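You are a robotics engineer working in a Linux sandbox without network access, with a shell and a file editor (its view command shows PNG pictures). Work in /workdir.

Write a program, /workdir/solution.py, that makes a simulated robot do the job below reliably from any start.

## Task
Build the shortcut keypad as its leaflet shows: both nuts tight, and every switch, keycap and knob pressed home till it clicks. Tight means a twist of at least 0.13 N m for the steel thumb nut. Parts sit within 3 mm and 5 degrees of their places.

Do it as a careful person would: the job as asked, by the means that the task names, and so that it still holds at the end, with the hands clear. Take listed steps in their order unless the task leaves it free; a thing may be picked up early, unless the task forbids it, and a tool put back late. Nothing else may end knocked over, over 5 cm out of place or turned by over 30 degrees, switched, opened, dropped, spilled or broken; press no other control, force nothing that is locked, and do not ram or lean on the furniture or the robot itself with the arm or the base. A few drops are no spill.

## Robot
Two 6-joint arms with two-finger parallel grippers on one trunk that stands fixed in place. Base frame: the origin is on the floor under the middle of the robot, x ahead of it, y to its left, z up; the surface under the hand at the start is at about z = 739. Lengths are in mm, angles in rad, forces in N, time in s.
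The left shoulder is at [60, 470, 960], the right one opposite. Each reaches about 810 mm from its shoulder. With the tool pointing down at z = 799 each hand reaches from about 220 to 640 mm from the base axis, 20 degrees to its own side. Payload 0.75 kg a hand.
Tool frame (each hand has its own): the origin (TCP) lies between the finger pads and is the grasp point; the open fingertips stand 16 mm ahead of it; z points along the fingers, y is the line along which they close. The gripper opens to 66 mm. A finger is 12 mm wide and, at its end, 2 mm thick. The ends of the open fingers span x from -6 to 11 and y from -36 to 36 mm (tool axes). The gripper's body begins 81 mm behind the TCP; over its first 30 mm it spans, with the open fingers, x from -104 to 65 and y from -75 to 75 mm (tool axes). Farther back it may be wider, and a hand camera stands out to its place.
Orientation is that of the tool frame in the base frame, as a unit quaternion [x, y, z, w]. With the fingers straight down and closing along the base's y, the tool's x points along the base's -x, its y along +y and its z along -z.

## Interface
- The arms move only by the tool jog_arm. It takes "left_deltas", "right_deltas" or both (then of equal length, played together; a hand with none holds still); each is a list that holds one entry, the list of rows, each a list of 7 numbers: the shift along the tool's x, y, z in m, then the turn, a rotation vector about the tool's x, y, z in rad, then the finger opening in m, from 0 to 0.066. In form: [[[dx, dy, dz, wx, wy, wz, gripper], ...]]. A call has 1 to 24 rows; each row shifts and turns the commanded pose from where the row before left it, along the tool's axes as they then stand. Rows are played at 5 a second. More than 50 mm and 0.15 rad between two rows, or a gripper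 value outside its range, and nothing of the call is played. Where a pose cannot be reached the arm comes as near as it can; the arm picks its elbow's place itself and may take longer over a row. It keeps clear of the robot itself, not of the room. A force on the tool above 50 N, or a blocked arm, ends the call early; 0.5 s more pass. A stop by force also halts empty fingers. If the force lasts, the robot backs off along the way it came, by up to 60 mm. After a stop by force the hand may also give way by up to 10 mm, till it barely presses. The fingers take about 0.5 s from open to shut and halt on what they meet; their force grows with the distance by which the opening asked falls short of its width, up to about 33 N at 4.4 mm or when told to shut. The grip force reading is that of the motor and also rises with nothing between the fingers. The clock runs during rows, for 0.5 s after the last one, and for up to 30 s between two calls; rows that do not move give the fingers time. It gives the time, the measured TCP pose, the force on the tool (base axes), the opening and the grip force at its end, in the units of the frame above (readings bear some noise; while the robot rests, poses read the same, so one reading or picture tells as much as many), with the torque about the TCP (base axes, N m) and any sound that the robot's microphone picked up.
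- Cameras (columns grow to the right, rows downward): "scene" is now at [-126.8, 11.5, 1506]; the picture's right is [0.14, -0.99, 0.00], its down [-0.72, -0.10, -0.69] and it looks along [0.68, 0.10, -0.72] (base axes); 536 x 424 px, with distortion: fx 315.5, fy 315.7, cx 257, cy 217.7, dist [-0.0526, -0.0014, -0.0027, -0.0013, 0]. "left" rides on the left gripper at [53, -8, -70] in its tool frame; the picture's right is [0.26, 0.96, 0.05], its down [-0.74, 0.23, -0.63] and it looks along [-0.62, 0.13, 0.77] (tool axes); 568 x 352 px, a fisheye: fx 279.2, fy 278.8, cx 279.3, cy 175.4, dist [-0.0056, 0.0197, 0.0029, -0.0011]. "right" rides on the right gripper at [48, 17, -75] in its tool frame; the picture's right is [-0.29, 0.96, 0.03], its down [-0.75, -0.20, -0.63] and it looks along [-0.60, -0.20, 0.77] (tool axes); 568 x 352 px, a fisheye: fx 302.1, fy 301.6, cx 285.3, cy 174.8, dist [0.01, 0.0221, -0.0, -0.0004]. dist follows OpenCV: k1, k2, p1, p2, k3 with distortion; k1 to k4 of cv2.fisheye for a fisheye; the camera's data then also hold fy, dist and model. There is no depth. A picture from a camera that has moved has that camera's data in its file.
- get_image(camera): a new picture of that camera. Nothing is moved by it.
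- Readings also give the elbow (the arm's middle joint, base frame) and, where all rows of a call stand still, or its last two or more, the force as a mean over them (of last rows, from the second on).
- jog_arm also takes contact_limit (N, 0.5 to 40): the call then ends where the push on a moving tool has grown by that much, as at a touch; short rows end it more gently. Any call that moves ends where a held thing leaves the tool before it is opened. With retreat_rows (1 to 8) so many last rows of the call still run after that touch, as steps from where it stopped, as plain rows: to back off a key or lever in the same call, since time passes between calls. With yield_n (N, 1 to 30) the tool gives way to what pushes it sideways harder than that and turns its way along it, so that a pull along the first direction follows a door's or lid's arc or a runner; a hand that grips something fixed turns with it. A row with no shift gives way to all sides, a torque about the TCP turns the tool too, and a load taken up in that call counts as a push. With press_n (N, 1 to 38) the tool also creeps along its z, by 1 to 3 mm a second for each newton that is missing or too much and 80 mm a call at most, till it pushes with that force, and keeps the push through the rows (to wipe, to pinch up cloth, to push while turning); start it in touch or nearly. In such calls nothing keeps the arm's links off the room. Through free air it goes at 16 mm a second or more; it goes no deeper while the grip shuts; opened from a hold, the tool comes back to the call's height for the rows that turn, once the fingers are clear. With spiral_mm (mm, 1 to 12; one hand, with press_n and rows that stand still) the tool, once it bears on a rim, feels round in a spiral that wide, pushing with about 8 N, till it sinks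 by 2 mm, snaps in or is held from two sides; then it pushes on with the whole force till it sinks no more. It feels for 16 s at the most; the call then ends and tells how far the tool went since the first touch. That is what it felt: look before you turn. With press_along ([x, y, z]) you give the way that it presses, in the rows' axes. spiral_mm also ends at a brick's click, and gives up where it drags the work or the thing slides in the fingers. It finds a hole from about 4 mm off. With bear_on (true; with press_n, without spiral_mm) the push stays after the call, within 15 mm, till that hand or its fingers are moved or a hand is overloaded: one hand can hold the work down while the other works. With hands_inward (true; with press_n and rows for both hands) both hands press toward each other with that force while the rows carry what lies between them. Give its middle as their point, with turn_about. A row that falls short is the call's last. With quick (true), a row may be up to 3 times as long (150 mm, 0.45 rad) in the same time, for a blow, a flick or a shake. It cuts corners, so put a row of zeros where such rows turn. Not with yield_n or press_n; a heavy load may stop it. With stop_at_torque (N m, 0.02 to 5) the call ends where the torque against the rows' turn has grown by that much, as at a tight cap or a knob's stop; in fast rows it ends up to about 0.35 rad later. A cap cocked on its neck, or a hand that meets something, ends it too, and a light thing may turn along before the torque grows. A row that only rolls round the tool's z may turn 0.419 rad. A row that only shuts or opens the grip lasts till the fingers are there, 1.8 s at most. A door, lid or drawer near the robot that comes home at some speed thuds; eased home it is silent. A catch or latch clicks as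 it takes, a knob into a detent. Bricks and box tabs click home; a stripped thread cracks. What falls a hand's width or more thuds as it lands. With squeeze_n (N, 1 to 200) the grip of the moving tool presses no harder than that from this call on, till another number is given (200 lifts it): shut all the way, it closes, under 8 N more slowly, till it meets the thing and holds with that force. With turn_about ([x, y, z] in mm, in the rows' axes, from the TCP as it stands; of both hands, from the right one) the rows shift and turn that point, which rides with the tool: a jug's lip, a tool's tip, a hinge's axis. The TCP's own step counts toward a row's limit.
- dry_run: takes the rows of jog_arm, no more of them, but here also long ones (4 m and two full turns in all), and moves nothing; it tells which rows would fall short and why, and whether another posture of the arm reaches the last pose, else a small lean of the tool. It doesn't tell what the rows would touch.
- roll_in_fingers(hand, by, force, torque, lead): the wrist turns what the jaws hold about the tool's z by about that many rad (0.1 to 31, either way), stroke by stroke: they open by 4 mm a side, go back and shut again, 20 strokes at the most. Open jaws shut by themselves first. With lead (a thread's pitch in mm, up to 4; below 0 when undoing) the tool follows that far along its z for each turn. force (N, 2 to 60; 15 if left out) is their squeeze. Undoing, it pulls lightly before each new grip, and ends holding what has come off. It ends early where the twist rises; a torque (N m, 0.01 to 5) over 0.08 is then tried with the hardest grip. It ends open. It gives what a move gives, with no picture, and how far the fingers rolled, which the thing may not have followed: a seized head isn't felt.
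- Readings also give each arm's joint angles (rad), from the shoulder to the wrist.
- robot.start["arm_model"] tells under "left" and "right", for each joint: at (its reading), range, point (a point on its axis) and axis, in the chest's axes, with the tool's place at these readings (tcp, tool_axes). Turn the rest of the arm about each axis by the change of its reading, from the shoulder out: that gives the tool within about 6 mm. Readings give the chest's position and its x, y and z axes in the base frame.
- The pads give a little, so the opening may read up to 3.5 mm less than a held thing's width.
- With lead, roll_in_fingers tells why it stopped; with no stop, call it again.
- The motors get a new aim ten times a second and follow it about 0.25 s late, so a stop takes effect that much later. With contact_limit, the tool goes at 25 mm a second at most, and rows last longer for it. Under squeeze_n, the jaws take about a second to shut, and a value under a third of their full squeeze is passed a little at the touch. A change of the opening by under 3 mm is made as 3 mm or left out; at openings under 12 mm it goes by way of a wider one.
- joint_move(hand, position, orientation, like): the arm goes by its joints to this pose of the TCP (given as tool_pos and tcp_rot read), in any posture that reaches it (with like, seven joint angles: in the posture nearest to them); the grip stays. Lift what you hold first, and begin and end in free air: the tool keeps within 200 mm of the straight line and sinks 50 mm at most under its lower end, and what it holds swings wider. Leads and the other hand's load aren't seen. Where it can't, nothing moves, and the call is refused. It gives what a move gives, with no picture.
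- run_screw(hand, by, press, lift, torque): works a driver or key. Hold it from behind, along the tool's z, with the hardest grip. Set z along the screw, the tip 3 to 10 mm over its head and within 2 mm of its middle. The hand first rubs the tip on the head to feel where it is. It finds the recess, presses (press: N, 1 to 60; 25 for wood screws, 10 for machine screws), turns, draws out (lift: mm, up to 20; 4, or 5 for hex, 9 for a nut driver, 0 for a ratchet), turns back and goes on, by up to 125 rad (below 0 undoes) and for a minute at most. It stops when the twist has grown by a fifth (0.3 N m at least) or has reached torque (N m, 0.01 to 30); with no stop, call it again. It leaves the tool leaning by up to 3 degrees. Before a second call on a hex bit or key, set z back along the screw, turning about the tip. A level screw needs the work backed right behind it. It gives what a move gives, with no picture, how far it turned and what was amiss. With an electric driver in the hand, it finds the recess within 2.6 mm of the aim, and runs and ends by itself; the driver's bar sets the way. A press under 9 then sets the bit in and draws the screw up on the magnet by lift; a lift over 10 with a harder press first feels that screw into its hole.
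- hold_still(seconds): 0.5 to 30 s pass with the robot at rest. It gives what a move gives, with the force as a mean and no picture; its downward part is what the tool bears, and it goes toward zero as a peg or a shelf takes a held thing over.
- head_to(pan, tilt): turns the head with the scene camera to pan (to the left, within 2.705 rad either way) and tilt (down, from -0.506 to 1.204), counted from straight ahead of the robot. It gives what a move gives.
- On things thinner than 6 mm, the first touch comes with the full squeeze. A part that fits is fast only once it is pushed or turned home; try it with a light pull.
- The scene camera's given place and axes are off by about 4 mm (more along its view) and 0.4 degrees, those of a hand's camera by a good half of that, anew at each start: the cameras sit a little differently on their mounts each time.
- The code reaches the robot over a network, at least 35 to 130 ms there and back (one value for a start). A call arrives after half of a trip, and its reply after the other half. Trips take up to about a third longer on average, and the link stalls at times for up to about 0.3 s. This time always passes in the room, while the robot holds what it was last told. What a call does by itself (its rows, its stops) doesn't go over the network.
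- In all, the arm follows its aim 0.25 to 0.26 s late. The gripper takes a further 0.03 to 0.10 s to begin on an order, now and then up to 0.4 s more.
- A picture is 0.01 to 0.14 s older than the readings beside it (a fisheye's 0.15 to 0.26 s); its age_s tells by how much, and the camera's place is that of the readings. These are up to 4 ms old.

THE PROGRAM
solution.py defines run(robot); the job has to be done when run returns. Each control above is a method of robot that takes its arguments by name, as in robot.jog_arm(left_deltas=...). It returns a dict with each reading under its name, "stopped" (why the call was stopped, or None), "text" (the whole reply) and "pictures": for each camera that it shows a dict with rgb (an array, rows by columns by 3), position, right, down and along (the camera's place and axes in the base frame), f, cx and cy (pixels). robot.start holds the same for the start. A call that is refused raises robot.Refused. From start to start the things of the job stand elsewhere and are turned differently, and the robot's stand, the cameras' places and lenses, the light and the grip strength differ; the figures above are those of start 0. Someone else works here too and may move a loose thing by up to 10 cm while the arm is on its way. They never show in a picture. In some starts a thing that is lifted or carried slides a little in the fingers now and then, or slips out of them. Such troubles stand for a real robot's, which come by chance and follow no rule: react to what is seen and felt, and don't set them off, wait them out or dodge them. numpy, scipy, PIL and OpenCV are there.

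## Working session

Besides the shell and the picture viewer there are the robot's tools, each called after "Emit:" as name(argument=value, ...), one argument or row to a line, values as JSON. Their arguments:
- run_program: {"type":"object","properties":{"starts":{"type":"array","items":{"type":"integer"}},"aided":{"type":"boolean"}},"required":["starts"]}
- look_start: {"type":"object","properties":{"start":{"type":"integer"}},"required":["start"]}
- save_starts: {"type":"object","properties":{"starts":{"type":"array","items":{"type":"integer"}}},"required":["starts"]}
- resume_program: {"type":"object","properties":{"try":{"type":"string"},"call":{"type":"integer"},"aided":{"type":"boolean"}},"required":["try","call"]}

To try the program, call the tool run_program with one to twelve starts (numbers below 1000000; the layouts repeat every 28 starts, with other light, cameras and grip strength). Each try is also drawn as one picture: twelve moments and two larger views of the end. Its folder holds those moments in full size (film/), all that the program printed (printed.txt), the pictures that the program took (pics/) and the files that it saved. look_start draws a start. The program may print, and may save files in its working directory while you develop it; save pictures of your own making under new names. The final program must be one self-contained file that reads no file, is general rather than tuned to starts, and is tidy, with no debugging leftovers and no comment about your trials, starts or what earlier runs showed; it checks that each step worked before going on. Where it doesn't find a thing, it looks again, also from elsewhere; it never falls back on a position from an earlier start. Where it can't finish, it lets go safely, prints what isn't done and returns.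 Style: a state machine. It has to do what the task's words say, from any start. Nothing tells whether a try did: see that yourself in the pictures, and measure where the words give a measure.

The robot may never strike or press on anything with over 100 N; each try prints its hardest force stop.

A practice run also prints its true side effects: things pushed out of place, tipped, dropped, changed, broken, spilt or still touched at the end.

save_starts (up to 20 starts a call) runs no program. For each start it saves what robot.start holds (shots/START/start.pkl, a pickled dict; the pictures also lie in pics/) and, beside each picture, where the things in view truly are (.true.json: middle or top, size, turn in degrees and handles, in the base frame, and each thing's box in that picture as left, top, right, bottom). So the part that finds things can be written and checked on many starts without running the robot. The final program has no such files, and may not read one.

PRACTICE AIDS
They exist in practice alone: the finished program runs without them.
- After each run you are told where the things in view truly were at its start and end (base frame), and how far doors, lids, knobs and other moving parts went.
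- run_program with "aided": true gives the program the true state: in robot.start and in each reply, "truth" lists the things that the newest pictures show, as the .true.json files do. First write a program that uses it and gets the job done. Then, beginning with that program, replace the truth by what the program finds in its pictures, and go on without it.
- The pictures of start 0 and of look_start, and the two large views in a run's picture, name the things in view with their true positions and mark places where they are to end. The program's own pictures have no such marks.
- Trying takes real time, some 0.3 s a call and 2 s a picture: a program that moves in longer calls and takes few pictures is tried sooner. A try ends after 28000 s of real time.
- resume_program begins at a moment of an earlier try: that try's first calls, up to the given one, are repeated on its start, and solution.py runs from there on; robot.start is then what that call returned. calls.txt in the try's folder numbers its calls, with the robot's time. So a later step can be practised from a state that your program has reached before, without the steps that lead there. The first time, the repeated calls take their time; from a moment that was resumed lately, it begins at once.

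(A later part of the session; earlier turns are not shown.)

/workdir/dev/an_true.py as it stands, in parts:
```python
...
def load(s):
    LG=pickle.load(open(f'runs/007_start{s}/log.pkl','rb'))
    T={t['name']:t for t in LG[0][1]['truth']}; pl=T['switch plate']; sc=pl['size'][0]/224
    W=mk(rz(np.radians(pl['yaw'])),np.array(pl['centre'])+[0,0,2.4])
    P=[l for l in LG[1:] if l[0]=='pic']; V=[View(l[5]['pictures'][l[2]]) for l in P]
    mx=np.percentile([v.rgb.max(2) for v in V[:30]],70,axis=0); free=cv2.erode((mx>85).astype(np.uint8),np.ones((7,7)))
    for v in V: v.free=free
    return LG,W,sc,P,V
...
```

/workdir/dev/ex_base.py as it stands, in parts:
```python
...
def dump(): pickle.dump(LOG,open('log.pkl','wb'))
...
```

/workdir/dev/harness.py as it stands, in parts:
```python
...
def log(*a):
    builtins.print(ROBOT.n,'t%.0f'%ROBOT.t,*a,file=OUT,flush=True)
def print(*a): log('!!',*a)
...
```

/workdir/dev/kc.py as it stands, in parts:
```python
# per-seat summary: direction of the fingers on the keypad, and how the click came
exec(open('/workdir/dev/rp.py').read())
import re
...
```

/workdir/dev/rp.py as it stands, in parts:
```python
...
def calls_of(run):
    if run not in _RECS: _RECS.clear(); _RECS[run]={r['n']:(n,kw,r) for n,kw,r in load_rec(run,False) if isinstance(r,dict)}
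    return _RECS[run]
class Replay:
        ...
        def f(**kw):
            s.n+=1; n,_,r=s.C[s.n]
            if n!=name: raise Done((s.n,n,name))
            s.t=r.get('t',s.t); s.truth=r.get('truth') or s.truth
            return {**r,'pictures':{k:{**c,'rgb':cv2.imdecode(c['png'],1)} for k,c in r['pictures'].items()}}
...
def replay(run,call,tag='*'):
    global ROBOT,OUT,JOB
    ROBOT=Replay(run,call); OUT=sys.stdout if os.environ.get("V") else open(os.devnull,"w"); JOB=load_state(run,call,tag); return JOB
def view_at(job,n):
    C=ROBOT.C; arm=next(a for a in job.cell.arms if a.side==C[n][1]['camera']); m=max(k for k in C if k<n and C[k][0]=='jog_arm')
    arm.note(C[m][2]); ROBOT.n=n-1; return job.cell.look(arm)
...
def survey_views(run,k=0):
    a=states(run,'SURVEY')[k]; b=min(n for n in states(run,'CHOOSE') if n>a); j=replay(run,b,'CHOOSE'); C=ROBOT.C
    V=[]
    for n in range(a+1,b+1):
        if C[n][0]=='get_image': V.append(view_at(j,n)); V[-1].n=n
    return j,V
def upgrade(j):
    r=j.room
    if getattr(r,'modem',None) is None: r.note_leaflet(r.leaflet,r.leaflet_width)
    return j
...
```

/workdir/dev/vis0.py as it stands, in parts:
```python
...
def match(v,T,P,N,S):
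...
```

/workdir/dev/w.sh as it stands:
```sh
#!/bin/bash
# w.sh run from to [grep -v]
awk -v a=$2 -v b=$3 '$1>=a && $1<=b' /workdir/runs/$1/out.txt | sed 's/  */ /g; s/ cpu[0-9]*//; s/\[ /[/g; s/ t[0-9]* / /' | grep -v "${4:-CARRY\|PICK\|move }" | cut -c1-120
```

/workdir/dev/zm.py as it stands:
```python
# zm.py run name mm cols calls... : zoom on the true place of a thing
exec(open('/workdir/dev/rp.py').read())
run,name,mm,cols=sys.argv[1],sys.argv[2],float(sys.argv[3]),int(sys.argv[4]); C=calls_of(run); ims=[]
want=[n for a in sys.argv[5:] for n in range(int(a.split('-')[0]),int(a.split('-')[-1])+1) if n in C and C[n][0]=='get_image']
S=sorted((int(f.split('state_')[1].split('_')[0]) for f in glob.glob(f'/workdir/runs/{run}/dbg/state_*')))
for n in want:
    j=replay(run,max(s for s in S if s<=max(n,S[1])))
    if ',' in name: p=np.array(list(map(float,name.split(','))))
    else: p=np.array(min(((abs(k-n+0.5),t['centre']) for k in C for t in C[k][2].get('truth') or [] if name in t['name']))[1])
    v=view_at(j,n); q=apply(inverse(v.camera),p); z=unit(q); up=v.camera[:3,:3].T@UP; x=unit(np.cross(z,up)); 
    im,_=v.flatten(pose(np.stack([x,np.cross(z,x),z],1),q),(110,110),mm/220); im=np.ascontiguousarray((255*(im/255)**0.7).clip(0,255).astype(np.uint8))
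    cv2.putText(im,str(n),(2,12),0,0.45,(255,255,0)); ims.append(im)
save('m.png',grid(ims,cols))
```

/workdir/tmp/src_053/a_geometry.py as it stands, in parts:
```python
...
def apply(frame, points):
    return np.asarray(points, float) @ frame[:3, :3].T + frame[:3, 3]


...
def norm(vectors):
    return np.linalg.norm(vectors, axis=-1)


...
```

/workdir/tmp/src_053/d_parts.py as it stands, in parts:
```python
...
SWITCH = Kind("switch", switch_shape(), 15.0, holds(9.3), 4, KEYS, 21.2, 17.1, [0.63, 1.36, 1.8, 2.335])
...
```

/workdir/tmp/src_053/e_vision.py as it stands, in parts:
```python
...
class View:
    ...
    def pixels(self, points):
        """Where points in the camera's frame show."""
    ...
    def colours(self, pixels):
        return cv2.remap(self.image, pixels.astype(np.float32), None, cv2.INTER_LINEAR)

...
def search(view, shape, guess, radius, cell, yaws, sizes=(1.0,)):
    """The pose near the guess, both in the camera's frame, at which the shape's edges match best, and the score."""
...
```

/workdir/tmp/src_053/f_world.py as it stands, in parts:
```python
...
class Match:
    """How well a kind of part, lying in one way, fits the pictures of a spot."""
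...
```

```bash
cd /workdir && for s in 56 68; do tail -40 runs/053_start$s/out.txt | grep 'File "sol' | awk '{printf "%s ",$NF}'; echo; done; dev/w.sh 053_start56 500 632 | cut -c1-130 | head -70
```

```text
drive run g pick correct watch track g fit search flatten 
drive run g pick correct watch track g fit search flatten 
503 gap 0.0
503 !! thumb nut 1: ## DROP
503 RECOVER thumb nut 1
515 inspect thumb nut 0.82 tip0.0 [442.5 132.6 -0.2] col1 0.01
515 MAKE_ROOM thumb nut 1
515 keypad [427. 1.] -> [427. 1.]
515 FIND thumb nut 1
521 inspect thumb nut 0.83 tip0.0 [442.6 132.7 -0. ] col1 0.02
521 PLAN left direct lean -0.00 at [443. 132. 757.] hind 0.00
531 gap 13.9
533 at [37.4 -3. 22.8 -2.1 0.5 174.8] | steel thu 436 135 z22 yaw162 tilt1
536 at [-0.9 -1.9 56.6 -0.2 0.2 -0. ] | steel thu 433 98 z54 yaw-13 tilt1
538 at [-0.5 -0.8 39. -0.2 0.2 -0. ] | steel thu 432 99 z37 yaw-13 tilt1
538 START_THREAD thumb nut 1
541 at [-0.4 0.1 29.2 0.3 -0.1 -0. ] | steel thu 429 99 z29 yaw-17 tilt0
545 CHECK thumb nut 1
549 sits [-0.1 -1. 29.8 -1.1 0.4 0.1] | steel thu 430 99 z29 yaw61 tilt0
549 !! thumb nut 1: it does not sit at its place
549 RECOVER thumb nut 1
561 inspect thumb nut 0.79 tip0.0 [436.2 98.5 28.9] col1 0.11
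561 MAKE_ROOM thumb nut 1
561 keypad [426. 2.] -> [426. 2.]
561 FIND thumb nut 1
567 inspect thumb nut 0.77 tip0.0 [436. 98.3 28.6] col1 0.12
567 PLAN left direct lean -0.00 at [437. 97. 785.] hind 0.00
575 gap 13.9
577 at [2.3 4. 43. 5.8 0.1 -144. ] | steel thu 427 101 z43 yaw57 tilt4
580 fit keypad s0.29 v0.20 m0.9 [0.3 -0.3 -0. 0. 0. -0.3]
580 fit keypad s0.32 v0.20 m0.8 [0.2 -1.8 -0.2 -0. -0. -1.2]
580 !! thumb nut 1: the keypad is not where it was
580 RECOVER thumb nut 1
583 SET_DOWN thumb nut 1
586 fit part s0.78 v0.65 m3.4 [-0.1 0.1 -2.3 0.7 1.1 -0. ]
586 at [-176.7 -414.8 -758.3 -0.5 1.9 89.7] | steel thu 431 103 z38 yaw54 tilt3
597 inspect thumb nut 0.75 tip0.0 [438.4 100.3 28.8] col1 0.20
597 RECOVER thumb nut 1
609 inspect thumb nut 0.76 tip0.0 [438.5 100.2 28.6] col1 0.19
609 MAKE_ROOM thumb nut 1
609 keypad [427. 4.] -> [427. 4.]
609 FIND thumb nut 1
615 inspect thumb nut 0.76 tip0.0 [438.5 100.4 28.1] col1 0.17
615 PLAN left direct lean -0.00 at [439. 100. 785.] hind 0.00
623 gap 14.3
625 at [3.2 5.6 42.5 4.5 1.9 -122.5] | steel thu 428 104 z42 yaw52 tilt4
628 fit keypad s0.32 v0.19 m3.0 [-2.7 -1.3 -0.2 -0. 0.1 -0.1]
628 fit keypad s0.34 v0.20 m0.8 [0.5 -0.6 0.4 0. -0. -1.1]
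628 !! thumb nut 1: the keypad is not where it was
628 RECOVER thumb nut 1
631 SET_DOWN thumb nut 1
```

```bash
cd /workdir && python3 dev/show.py 053_start56 3 0.8 536 547 549 580 628 927
```

```text
[536, 547, 549, 580, 628, 927]
```

View /workdir/tmp/m.png

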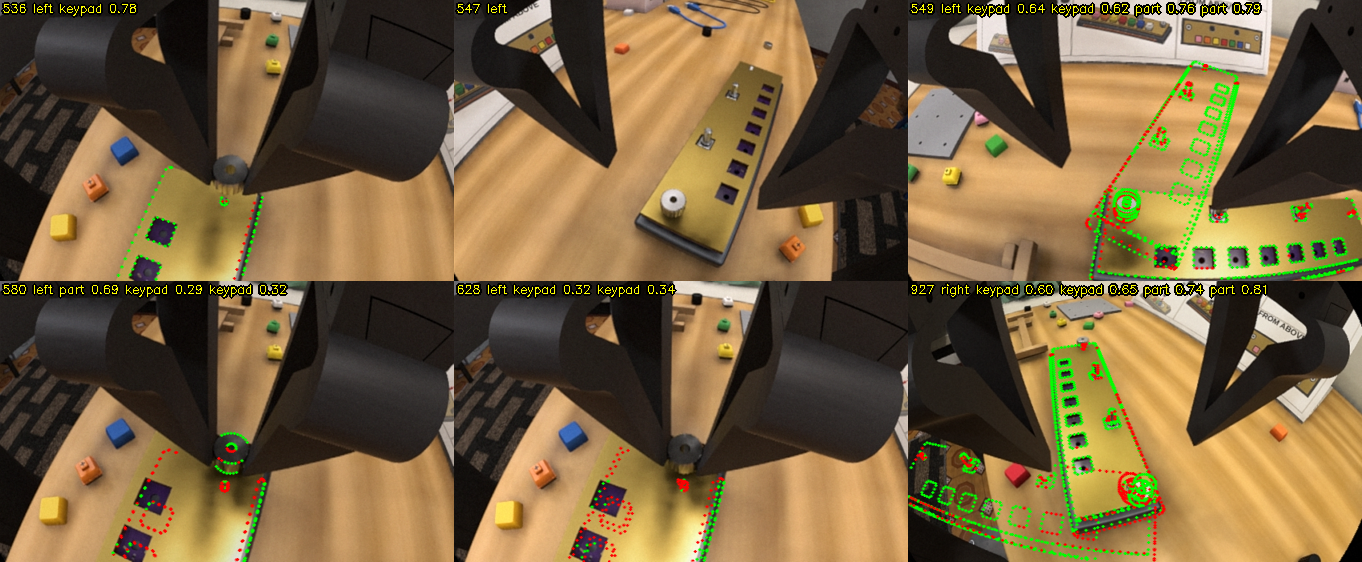

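```bash
cd /workdir && dev/w.sh 053_start68 630 1200 | grep "inspect\|PLAN\|DRAG\|!!\|SURVEY\|gap" | cut -c1-110 | head -60; echo; dev/w.sh 053_start68 1290 1460 | grep -v "press\|FIND\|RECOV" | cut -c1-120 | head -50
```

```text
630 !! done thumb nut 1 1.5
637 inspect thumb nut 0.26 tip0.0 [539.5 -413.1 2.8] col1 1.14
643 inspect thumb nut 0.32 tip1.6 [524.1 -371.2 -3.9] col1 2.20
649 inspect keycap 0.03 tip1.9 [616.6 -159.3 7.4] col7 1.67
657 inspect switch 0.56 tip0.0 [488.6 353.3 0.9] col7 0.62
664 inspect thumb nut -0.38 tip0.0 [707.3 -427.4 4.9] col1 2.62
670 inspect thumb nut -0.39 tip1.6 [677.3 -510.3 7.5] col1 2.54
670 SURVEY thumb nut 2
728 inspect thumb nut 0.32 tip0.0 [539.1 -415.4 3. ] col1 1.08
735 inspect switch 0.51 tip0.0 [488.7 353.2 1.2] col7 0.74
742 inspect thumb nut 0.26 tip0.0 [536.5 -371.8 2.9] col1 1.18
749 inspect thumb nut 0.15 tip0.0 [421.9 77.4 18.5] col1 1.58
755 inspect thumb nut 0.34 tip1.6 [422.4 11.2 16.8] col1 1.33
761 inspect thumb nut 0.51 tip1.6 [412.5 166.1 0.2] col1 0.83
761 SURVEY thumb nut 2
819 inspect switch 0.47 tip0.0 [488.5 353.4 1.3] col7 0.81
826 inspect thumb nut 0.50 tip1.6 [422.2 11.5 15.3] col1 0.84
826 PLAN right via [388. -317.] lean 0.40 at [422. 9. 770.] hind 1.18
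841 !! thumb nut 2: the hand does not get down to it
854 inspect thumb nut 0.36 tip0.0 [422.6 11.3 17.8] col1 1.20
861 inspect thumb nut 0.14 tip0.0 [536.3 -371.5 3.1] col1 1.43
868 inspect thumb nut 0.21 tip0.0 [419.5 77.8 21.5] col1 1.53
875 inspect thumb nut 0.03 tip0.0 [390.8 -21.7 8.9] col1 2.10
883 inspect thumb nut -0.36 tip1.6 [446.2 499.5 -4.7] col1 2.68
890 inspect thumb nut 0.22 tip0.0 [413.8 166.5 -1.3] col1 1.48
890 SURVEY thumb nut 2
948 inspect switch 0.51 tip0.0 [488.4 353. 1.1] col7 0.74
955 inspect thumb nut 0.37 tip0.0 [539.4 -413. 3.1] col1 0.96
962 inspect thumb nut 0.43 tip1.6 [421.8 11.4 16.9] col1 1.05
969 inspect thumb nut 0.31 tip0.0 [536.3 -371.3 3. ] col1 1.09
976 inspect thumb nut 0.52 tip1.6 [412.2 165.4 0. ] col1 0.81
976 PLAN left via [414. -114.] lean 0.60 at [413. 171. 755.] hind 0.92
986 gap 13.7
1002 inspect switch 0.26 tip0.0 [415.1 -116.8 -1.6] col7 1.24
1010 inspect thumb nut 0.33 tip0.0 [422.7 78. 18.1] col1 1.20
1017 inspect thumb nut 0.28 tip1.6 [538.7 -413.7 1.9] col1 1.11
1025 inspect thumb nut -0.40 tip0.0 [720.6 -449.7 -2.2] col1 2.65
1031 inspect thumb nut 0.24 tip1.6 [503.1 -457.7 -1. ] col1 1.93
1038 inspect thumb nut 0.33 tip1.6 [422.2 11.2 17. ] col1 1.28
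1045 inspect thumb nut -0.22 tip1.6 [693.4 -428.2 8.9] col1 2.23
1045 SURVEY thumb nut 2
1107 inspect thumb nut 0.26 tip0.0 [421.3 10.9 19.3] col1 1.48
1114 inspect thumb nut 0.57 tip1.6 [415.8 -116.9 0.1] col1 0.77
1114 PLAN right via [359. -344.] lean 0.80 at [420. -124. 754.] hind 0.06
1122 gap 13.7
1139 inspect thumb nut 0.80 tip0.0 [358.3 -344.1 -0.3] col1 0.21
1145 inspect thumb nut 0.78 tip0.0 [358.3 -344.1 -0.8] col1 0.24
1145 PLAN right direct lean -0.00 at [359. -344. 752.] hind 0.00
1152 gap 13.7

1290 PRESS switch 1
1293 >> heard: snap
1297 CHECK switch 1
1297 sits [-1.7 0. 18. -0.1 0.1 -90.2] | green key 390 110 z16 yaw-90 tilt0
1304 inspect switch 0.30 tip0.0 [588.2 262.8 4. ] col2 1.16
1304 SURVEY switch 2
1356 parts 15 of 94 missing [] worst 1.00 scale 0.926
1363 inspect thumb nut 0.12 tip0.0 [220. -491.4 5.5] col1 2.10
1370 inspect knob -0.64 tip0.0 [213. -163.9 -1.9] col1 3.54
1378 inspect thumb nut 0.12 tip1.6 [593.7 259.6 5.2] col1 2.01
1384 inspect switch 0.92 tip0.0 [476.6 419.3 -0. ] col2 0.15
1384 PLAN left direct lean 0.00 at [480. 419. 758.] hind 0.00
1390 fit part s0.45 v1.00 m0.7 [-0.5 -0.1 1.5 0. 0. 0.1]
1391 gap 12.2
1393 fit part s0.44 v0.61 m1.2 [-0. 0.2 -1. -0.3 1.7 0.1]
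1393 at [-331. 86.3 27. -2. 0.9 90.2] | red key s 477 419 z25 yaw90 tilt1
1395 at [0.4 -1.3 49.2 0. -0.3 -0.2] | red key s 389 88 z46 yaw0 tilt2
1397 at [-1.3 -0.3 31.4 -0.4 -0.1 0.2] | red key s 390 89 z29 yaw0 tilt2
1397 SEAT switch 2
1399 at [0.1 3.2 21.7 0.3 -0.4 -0. ] | red key s 393 88 z20 yaw0 tilt2
1401 at [-0.1 -0.2 19.4 -0.7 -0.3 -0.1] | red key s 390 88 z18 yaw0 tilt2
1401 ROCK switch 2
1403 PRESS switch 2
1411 CHECK switch 2
1415 sits [-0.2 -0. 20.2 -0.3 -1. 0.5] | red key s 390 88 z18 yaw0 tilt3
1415 PUSH_HOME switch 2
1431 >> stopped in row 3 (left hand): the force on the tool passed its limit at 50 N (the readings are from after the st
1431 !! switch 2: the left arm was stopped: stopped in row 3 (left hand): the force on the tool passed its limit at 50 N
1437 CHECK switch 2
1441 sits [-0.3 0.4 16.8 0.3 0.1 0.3] | red key s 390 88 z16 yaw0 tilt0
1441 PUSH_HOME switch 2
1456 !! switch 2: it did not click
```

```bash
cd /workdir && python3 dev/zm.py 053_start68 590,262,738 60 6 1298-1304 1371-1378; cp tmp/m.png tmp/m1.png; python3 dev/zm.py 053_start68 413,166,736 45 3 756-761;  cp tmp/m.png tmp/m2.png; python3 dev/zm.py 053_start68 416,-117,736 45 3 996-1002; python3 -c "
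import cv2,numpy as np
a,b,c=[cv2.imread('tmp/'+f) for f in ('m1.png','m2.png','m.png')]
cv2.imwrite('tmp/m.png',np.vstack([a,np.hstack([b,c])]))"
```

```text
(no output)
```

View /workdir/tmp/m.png

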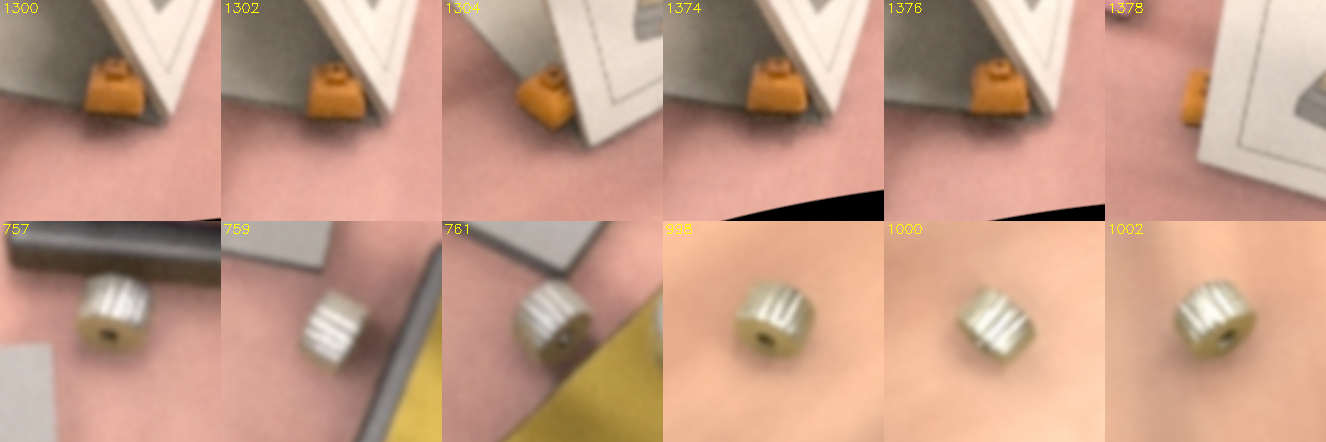

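```bash
cd /workdir && cat > dev/col.py <<'E'
# collects colours of inspected parts whose number is known
exec(open('/workdir/dev/rp.py').read())
import re
D=[]
for d in sorted(glob.glob('/workdir/runs/04[468]*')+glob.glob('/workdir/runs/05[13]*')):
    run=d.split('/')[-1]; L=open(d+'/out.txt').read().split('\n')
    try: C=calls_of(run)
    except Exception: continue
    for i,l in enumerate(L):
        m=re.match(r'(\d+) t\d+ PICK (switch|keycap) (\d)',l)
        if not m: continue
        n=int(m.group(1)); nm=[re.search(r'\| (\w+) ',x) for x in L[i:i+25] if ' at [' in x]; nm=[x.group(1) for x in nm if x]
        try: j=upgrade(replay(run,n,'PLAN'))
        except Exception: continue
        kind=j.step.kind; M=j.sighting.matches[kind]
        if M.lie.tip or not nm or j.step.setbacks>1.6 or j.room.bench+10<M.frame[2,3]: continue
        ns=[k for k in sorted(C) if k<=n and C[k][0]=='get_image'][-(3 if run>'05' else 2):]
        V=[view_at(j,k) for k in ns]; M=Match(V,[1]*len(V),M.frame,j.keypad.scale,kind.lies[0],[0],4)
        painted=kind.shape.points[kind.shape.points[:,2]>=8*(kind is SWITCH)]; inner=0.35*painted.mean(0)+0.65*painted
        p=j.cell.palettes[V[0].arm]
        D.append(dict(run=run,kind=kind.name,k=j.step.number,name=nm[0],side=V[0].arm.side,paper=p.paper,keys=p.keys,cols=[v.colours(v.pixels(apply(f.pose,inner))[None])[0] for v,f in zip(V,M.fits)]))
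pickle.dump(D,open('/workdir/tmp/col.pkl','wb')); builtins.print(len(D))
E
time python3 dev/col.py; cat > tmp/t.py <<'E'
import pickle,numpy as np
np.set_printoptions(precision=2,suppress=True,linewidth=200)
D=pickle.load(open('tmp/col.pkl','rb'))
def tint(c,p):
    b=c/p; return (b.max()-b)/max(b.max(),0.4)*[2.5,3.5,1.8]
for d in D:
    d['t']=np.mean([tint(np.median(c[np.argsort(c.sum(1))[:len(c)//2]],0),d['paper']) for c in d['cols']],0); ds=np.linalg.norm(d['keys']-d['t'],axis=1); d['d']=ds[d['k']]; d['m']=np.delete(ds,d['k']).min()-d['d']
for nm in sorted({d['name'] for d in D}):
  for kind in ('switch','keycap'):
    R=[d for d in D if d['name']==nm and d['kind']==kind]
    if len(R)<3: continue
    r=np.array([d['t']-d['keys'][d['k']] for d in R]); print(nm[:4],kind[:2],len(R),'pal',np.median([d['keys'][d['k']] for d in R],0),'res',np.median(r,0),'sd',1.48*np.median(abs(r-np.median(r,0)),0),'margins',np.sort([d['m'] for d in R])[:3])
E
python3 tmp/t.py
```

```text
371
blue sw 28 pal [1.52 1.53 0.  ] res [-0.03 -0.02  0.  ] sd [0.12 0.15 0.  ] margins [0.79 0.83 1.01]
blue ke 28 pal [1.54 1.6  0.  ] res [0.1  0.09 0.  ] sd [0.18 0.18 0.  ] margins [0.78 1.31 1.34]
gree sw 27 pal [1.2  0.   0.91] res [-0.1   0.   -0.11] sd [0.14 0.   0.15] margins [0.61 0.74 0.77]
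gree ke 36 pal [1.21 0.   0.9 ] res [ 0.04  0.   -0.06] sd [0.12 0.   0.19] margins [0.57 0.6  0.6 ]
oran sw 28 pal [0.   1.68 1.34] res [ 0.   -0.08 -0.05] sd [0.   0.21 0.14] margins [-0.17  0.01  0.14]
oran ke 30 pal [0.   1.71 1.31] res [ 0.   -0.2   0.14] sd [0.   0.22 0.28] margins [-0.04  0.14  0.18]
pink sw 26 pal [0.   1.31 0.49] res [ 0.   -0.09 -0.12] sd [0.   0.19 0.16] margins [0.33 0.47 0.49]
pink ke 18 pal [0.   1.29 0.46] res [ 0.   -0.13 -0.06] sd [0.   0.21 0.14] margins [0.49 0.53 0.56]
red sw 25 pal [0.   2.41 1.25] res [ 0.   -0.06 -0.08] sd [0.   0.23 0.25] margins [-0.33 -0.1  -0.1 ]
red ke 34 pal [0.   2.41 1.18] res [ 0.   -0.01  0.01] sd [0.   0.24 0.24] margins [0.07 0.17 0.18]
whit sw 26 pal [0.   0.09 0.1 ] res [ 0.04  0.03 -0.06] sd [0.07 0.06 0.05] margins [0.49 0.99 0.99]
whit ke 7 pal [0.   0.06 0.07] res [ 0.04 -0.02 -0.04] sd [0.05 0.08 0.02] margins [0.94 0.98 1.04]
yell sw 25 pal [0.   0.48 1.33] res [ 0.   -0.03 -0.04] sd [0.   0.31 0.18] margins [0.26 0.46 0.48]
yell ke 29 pal [0.   0.53 1.31] res [ 0.   -0.16  0.02] sd [0.   0.22 0.27] margins [0.34 0.37 0.49]
real	0m34.667s
user	0m30.611s
sys	0m2.221s
```

```bash
cd /workdir && cat >> tmp/t.py <<'E'
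print()
W=np.array([2.5,3.5,1.8])
def ev(f,tag):
    o=[];own=[]
    for d in D:
        ds=np.linalg.norm(np.array([f(k/W) for k in d['keys']])-f(d['t']/W),axis=1); o.append((np.delete(ds,d['k']).min()-ds[d['k']],d['name'][:3],d['run'][1:3]+d['run'][-3:])); own.append(ds[d['k']])
    o.sort(); s=0.25/np.median(own); print(tag,'s%.2f'%s,'own95 %.2f max %.2f'%(s*np.percentile(own,95),s*max(own)),' '.join('%.2f%s%s'%(s*a,b,c if i<2 else '') for i,(a,b,c) in enumerate(o[:6])),'p5 %.2f'%(s*o[18][0]))
ev(lambda l:l*W,'now')
for w in ([1,1,1],[1,1.4,1],[2.5,3.5,1.8]):
  for c in (0.15,0.3,0.6):
    w=np.array(w)/np.mean(w)
    ev(lambda l:l*w/(np.linalg.norm(l*w)+c),'lin %s %.2f'%(w,c))
  for c in (0.3,0.7):
    def f(l):
        g=-np.log(1.05-l)+np.log(1.05); return g*w/(np.linalg.norm(g*w)+c)
    ev(f,'log %s %.2f'%(w,c))
E
python3 tmp/t.py | tail -16
```

```text
now s1.06 own95 0.52 max 0.96 -0.35red51t54 -0.18ora51t53 -0.11red -0.11red -0.04ora 0.01ora p5 0.20
lin [1. 1. 1.] 0.15 s3.91 own95 0.80 max 2.24 -0.42red51t50 -0.33red48t47 -0.28red -0.28red -0.26pin -0.20red p5 0.00
lin [1. 1. 1.] 0.30 s4.20 own95 0.69 max 1.83 -0.35red51t50 -0.28red48t47 -0.23red -0.22red -0.18red -0.03ora p5 0.13
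lin [1. 1. 1.] 0.60 s4.85 own95 0.55 max 1.43 -0.25red51t50 -0.21red48t47 -0.15red -0.15red -0.13red -0.04red p5 0.13
log [1. 1. 1.] 0.30 s3.06 own95 0.61 max 1.42 -0.77red51t53 -0.63red51t50 -0.55red -0.54red -0.50red -0.36bla p5 -0.09
log [1. 1. 1.] 0.70 s3.44 own95 0.57 max 1.19 -0.63red51t53 -0.46red51t50 -0.39red -0.39red -0.38red -0.28ora p5 -0.01
lin [0.88 1.24 0.88] 0.15 s3.77 own95 0.73 max 1.98 -0.37red51t50 -0.29red48t47 -0.24red -0.24red -0.19pin -0.17red p5 0.03
lin [0.88 1.24 0.88] 0.30 s3.98 own95 0.61 max 1.61 -0.30red51t50 -0.24red48t47 -0.18red -0.18red -0.14red -0.04ora p5 0.13
lin [0.88 1.24 0.88] 0.60 s4.82 own95 0.56 max 1.32 -0.21red51t50 -0.17red48t47 -0.10red -0.09red -0.09red -0.06red p5 0.18
log [0.88 1.24 0.88] 0.30 s2.98 own95 0.65 max 1.34 -0.79red51t53 -0.58red51t50 -0.50red -0.49red -0.45red -0.39bla p5 -0.06
log [0.88 1.24 0.88] 0.70 s3.36 own95 0.58 max 1.10 -0.64red51t53 -0.41red51t50 -0.33red -0.33red -0.32red -0.26ora p5 -0.00
lin [0.96 1.35 0.69] 0.15 s4.02 own95 0.88 max 1.86 -0.32red51t50 -0.24red48t47 -0.20red -0.19red -0.14red -0.14blu p5 0.06
lin [0.96 1.35 0.69] 0.30 s4.23 own95 0.65 max 1.52 -0.23red51t50 -0.18red48t47 -0.12red -0.12red -0.09red -0.05ora p5 0.15
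lin [0.96 1.35 0.69] 0.60 s4.95 own95 0.55 max 1.35 -0.12red51t50 -0.10red48t47 -0.08red -0.02red -0.01red -0.01red p5 0.20
log [0.96 1.35 0.69] 0.30 s3.00 own95 0.64 max 1.41 -0.74red51t53 -0.47red51t50 -0.40red -0.39red -0.36bla -0.36red p5 -0.00
log [0.96 1.35 0.69] 0.70 s3.49 own95 0.61 max 1.20 -0.59red51t53 -0.31red51t50 -0.25red -0.23red -0.22red -0.19ora p5 0.06
```

```bash
cd /workdir && ls && wc -l src/*.py && cat dev/mk.sh && cat dev/full.py && cat dev/stress.py && cat dev/ed.py
```

```text
__pycache__
dev
pics
runs
shots
solution.py
src
src_old
start0
tmp
   133 src/a_geometry.py
   361 src/b_arm.py
    98 src/c_shapes.py
   141 src/d_parts.py
   190 src/e_vision.py
    41 src/e_vision2.py
   124 src/f_things.py
   230 src/f_world.py
   240 src/g_cell.py
   665 src/h_job.py
  2223 total
#!/bin/bash
cd /workdir; cat src/*.py dev/rec.py dev/harness.py "$@" > solution.py; python3 -m py_compile solution.py


SKIPPED=[]
def until(j):
    if j.state is State.CHOOSE and j.step.setbacks>=j.PATIENCE and j.step in j.steps:
        if j.step.kind in BOARDS or len(SKIPPED)>=3: return True
        SKIPPED.append(j.step); log('!! SKIP',j.step); j.steps.remove(j.step)
        if j.step.kind is SWITCH: j.steps=[s for s in j.steps if not (s.kind is KEYCAP and s.number==j.step.number)]
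        j.step=j.steps[0] if j.steps else j.step
        return State.CHOOSE
def run(robot):
    drive(Job(begin(robot)), until)
import random
_until=until
def until(j):
    global RNG
    if 'RNG' not in globals(): RNG=random.Random(os.getcwd())
    if j.state is State.CARRY and j.step.kind in SMALL_PARTS and j.step.setbacks<2 and not getattr(j.step,'dropped',0) and RNG.random()<0.4:
        j.step.dropped=1; T=j.seat_pose(j.step.kind.rim+RNG.uniform(15,45)); d=(j.arm.tool-T)[:3,3]*[1,1,0]
        j.cell.travel(j.arm,shifted(T,unit(d)*min(norm(d),max(0,RNG.uniform(-20,110)))))
        j.arm.grip(j.arm.gap+8); j.arm.grip(0)
        raise Trouble('## DROP')
    return _until(j)
def sub(p,*pairs):
    import glob
    p=glob.glob('/workdir/src/'+p+'*')[0] if '/' not in p else p
    s=open(p).read()
    for a,b in zip(pairs[::2],pairs[1::2]):
        assert a in s,(p,a); s=s.replace(a,b)
    open(p,'w').write(s)
def block(p,start,end,new):
    import glob
    p=glob.glob('/workdir/src/'+p+'*')[0]
    s=open(p).read(); a=s.index(start); b=s.index(end,a+1); open(p,'w').write(s[:a]+new+s[b:])
```

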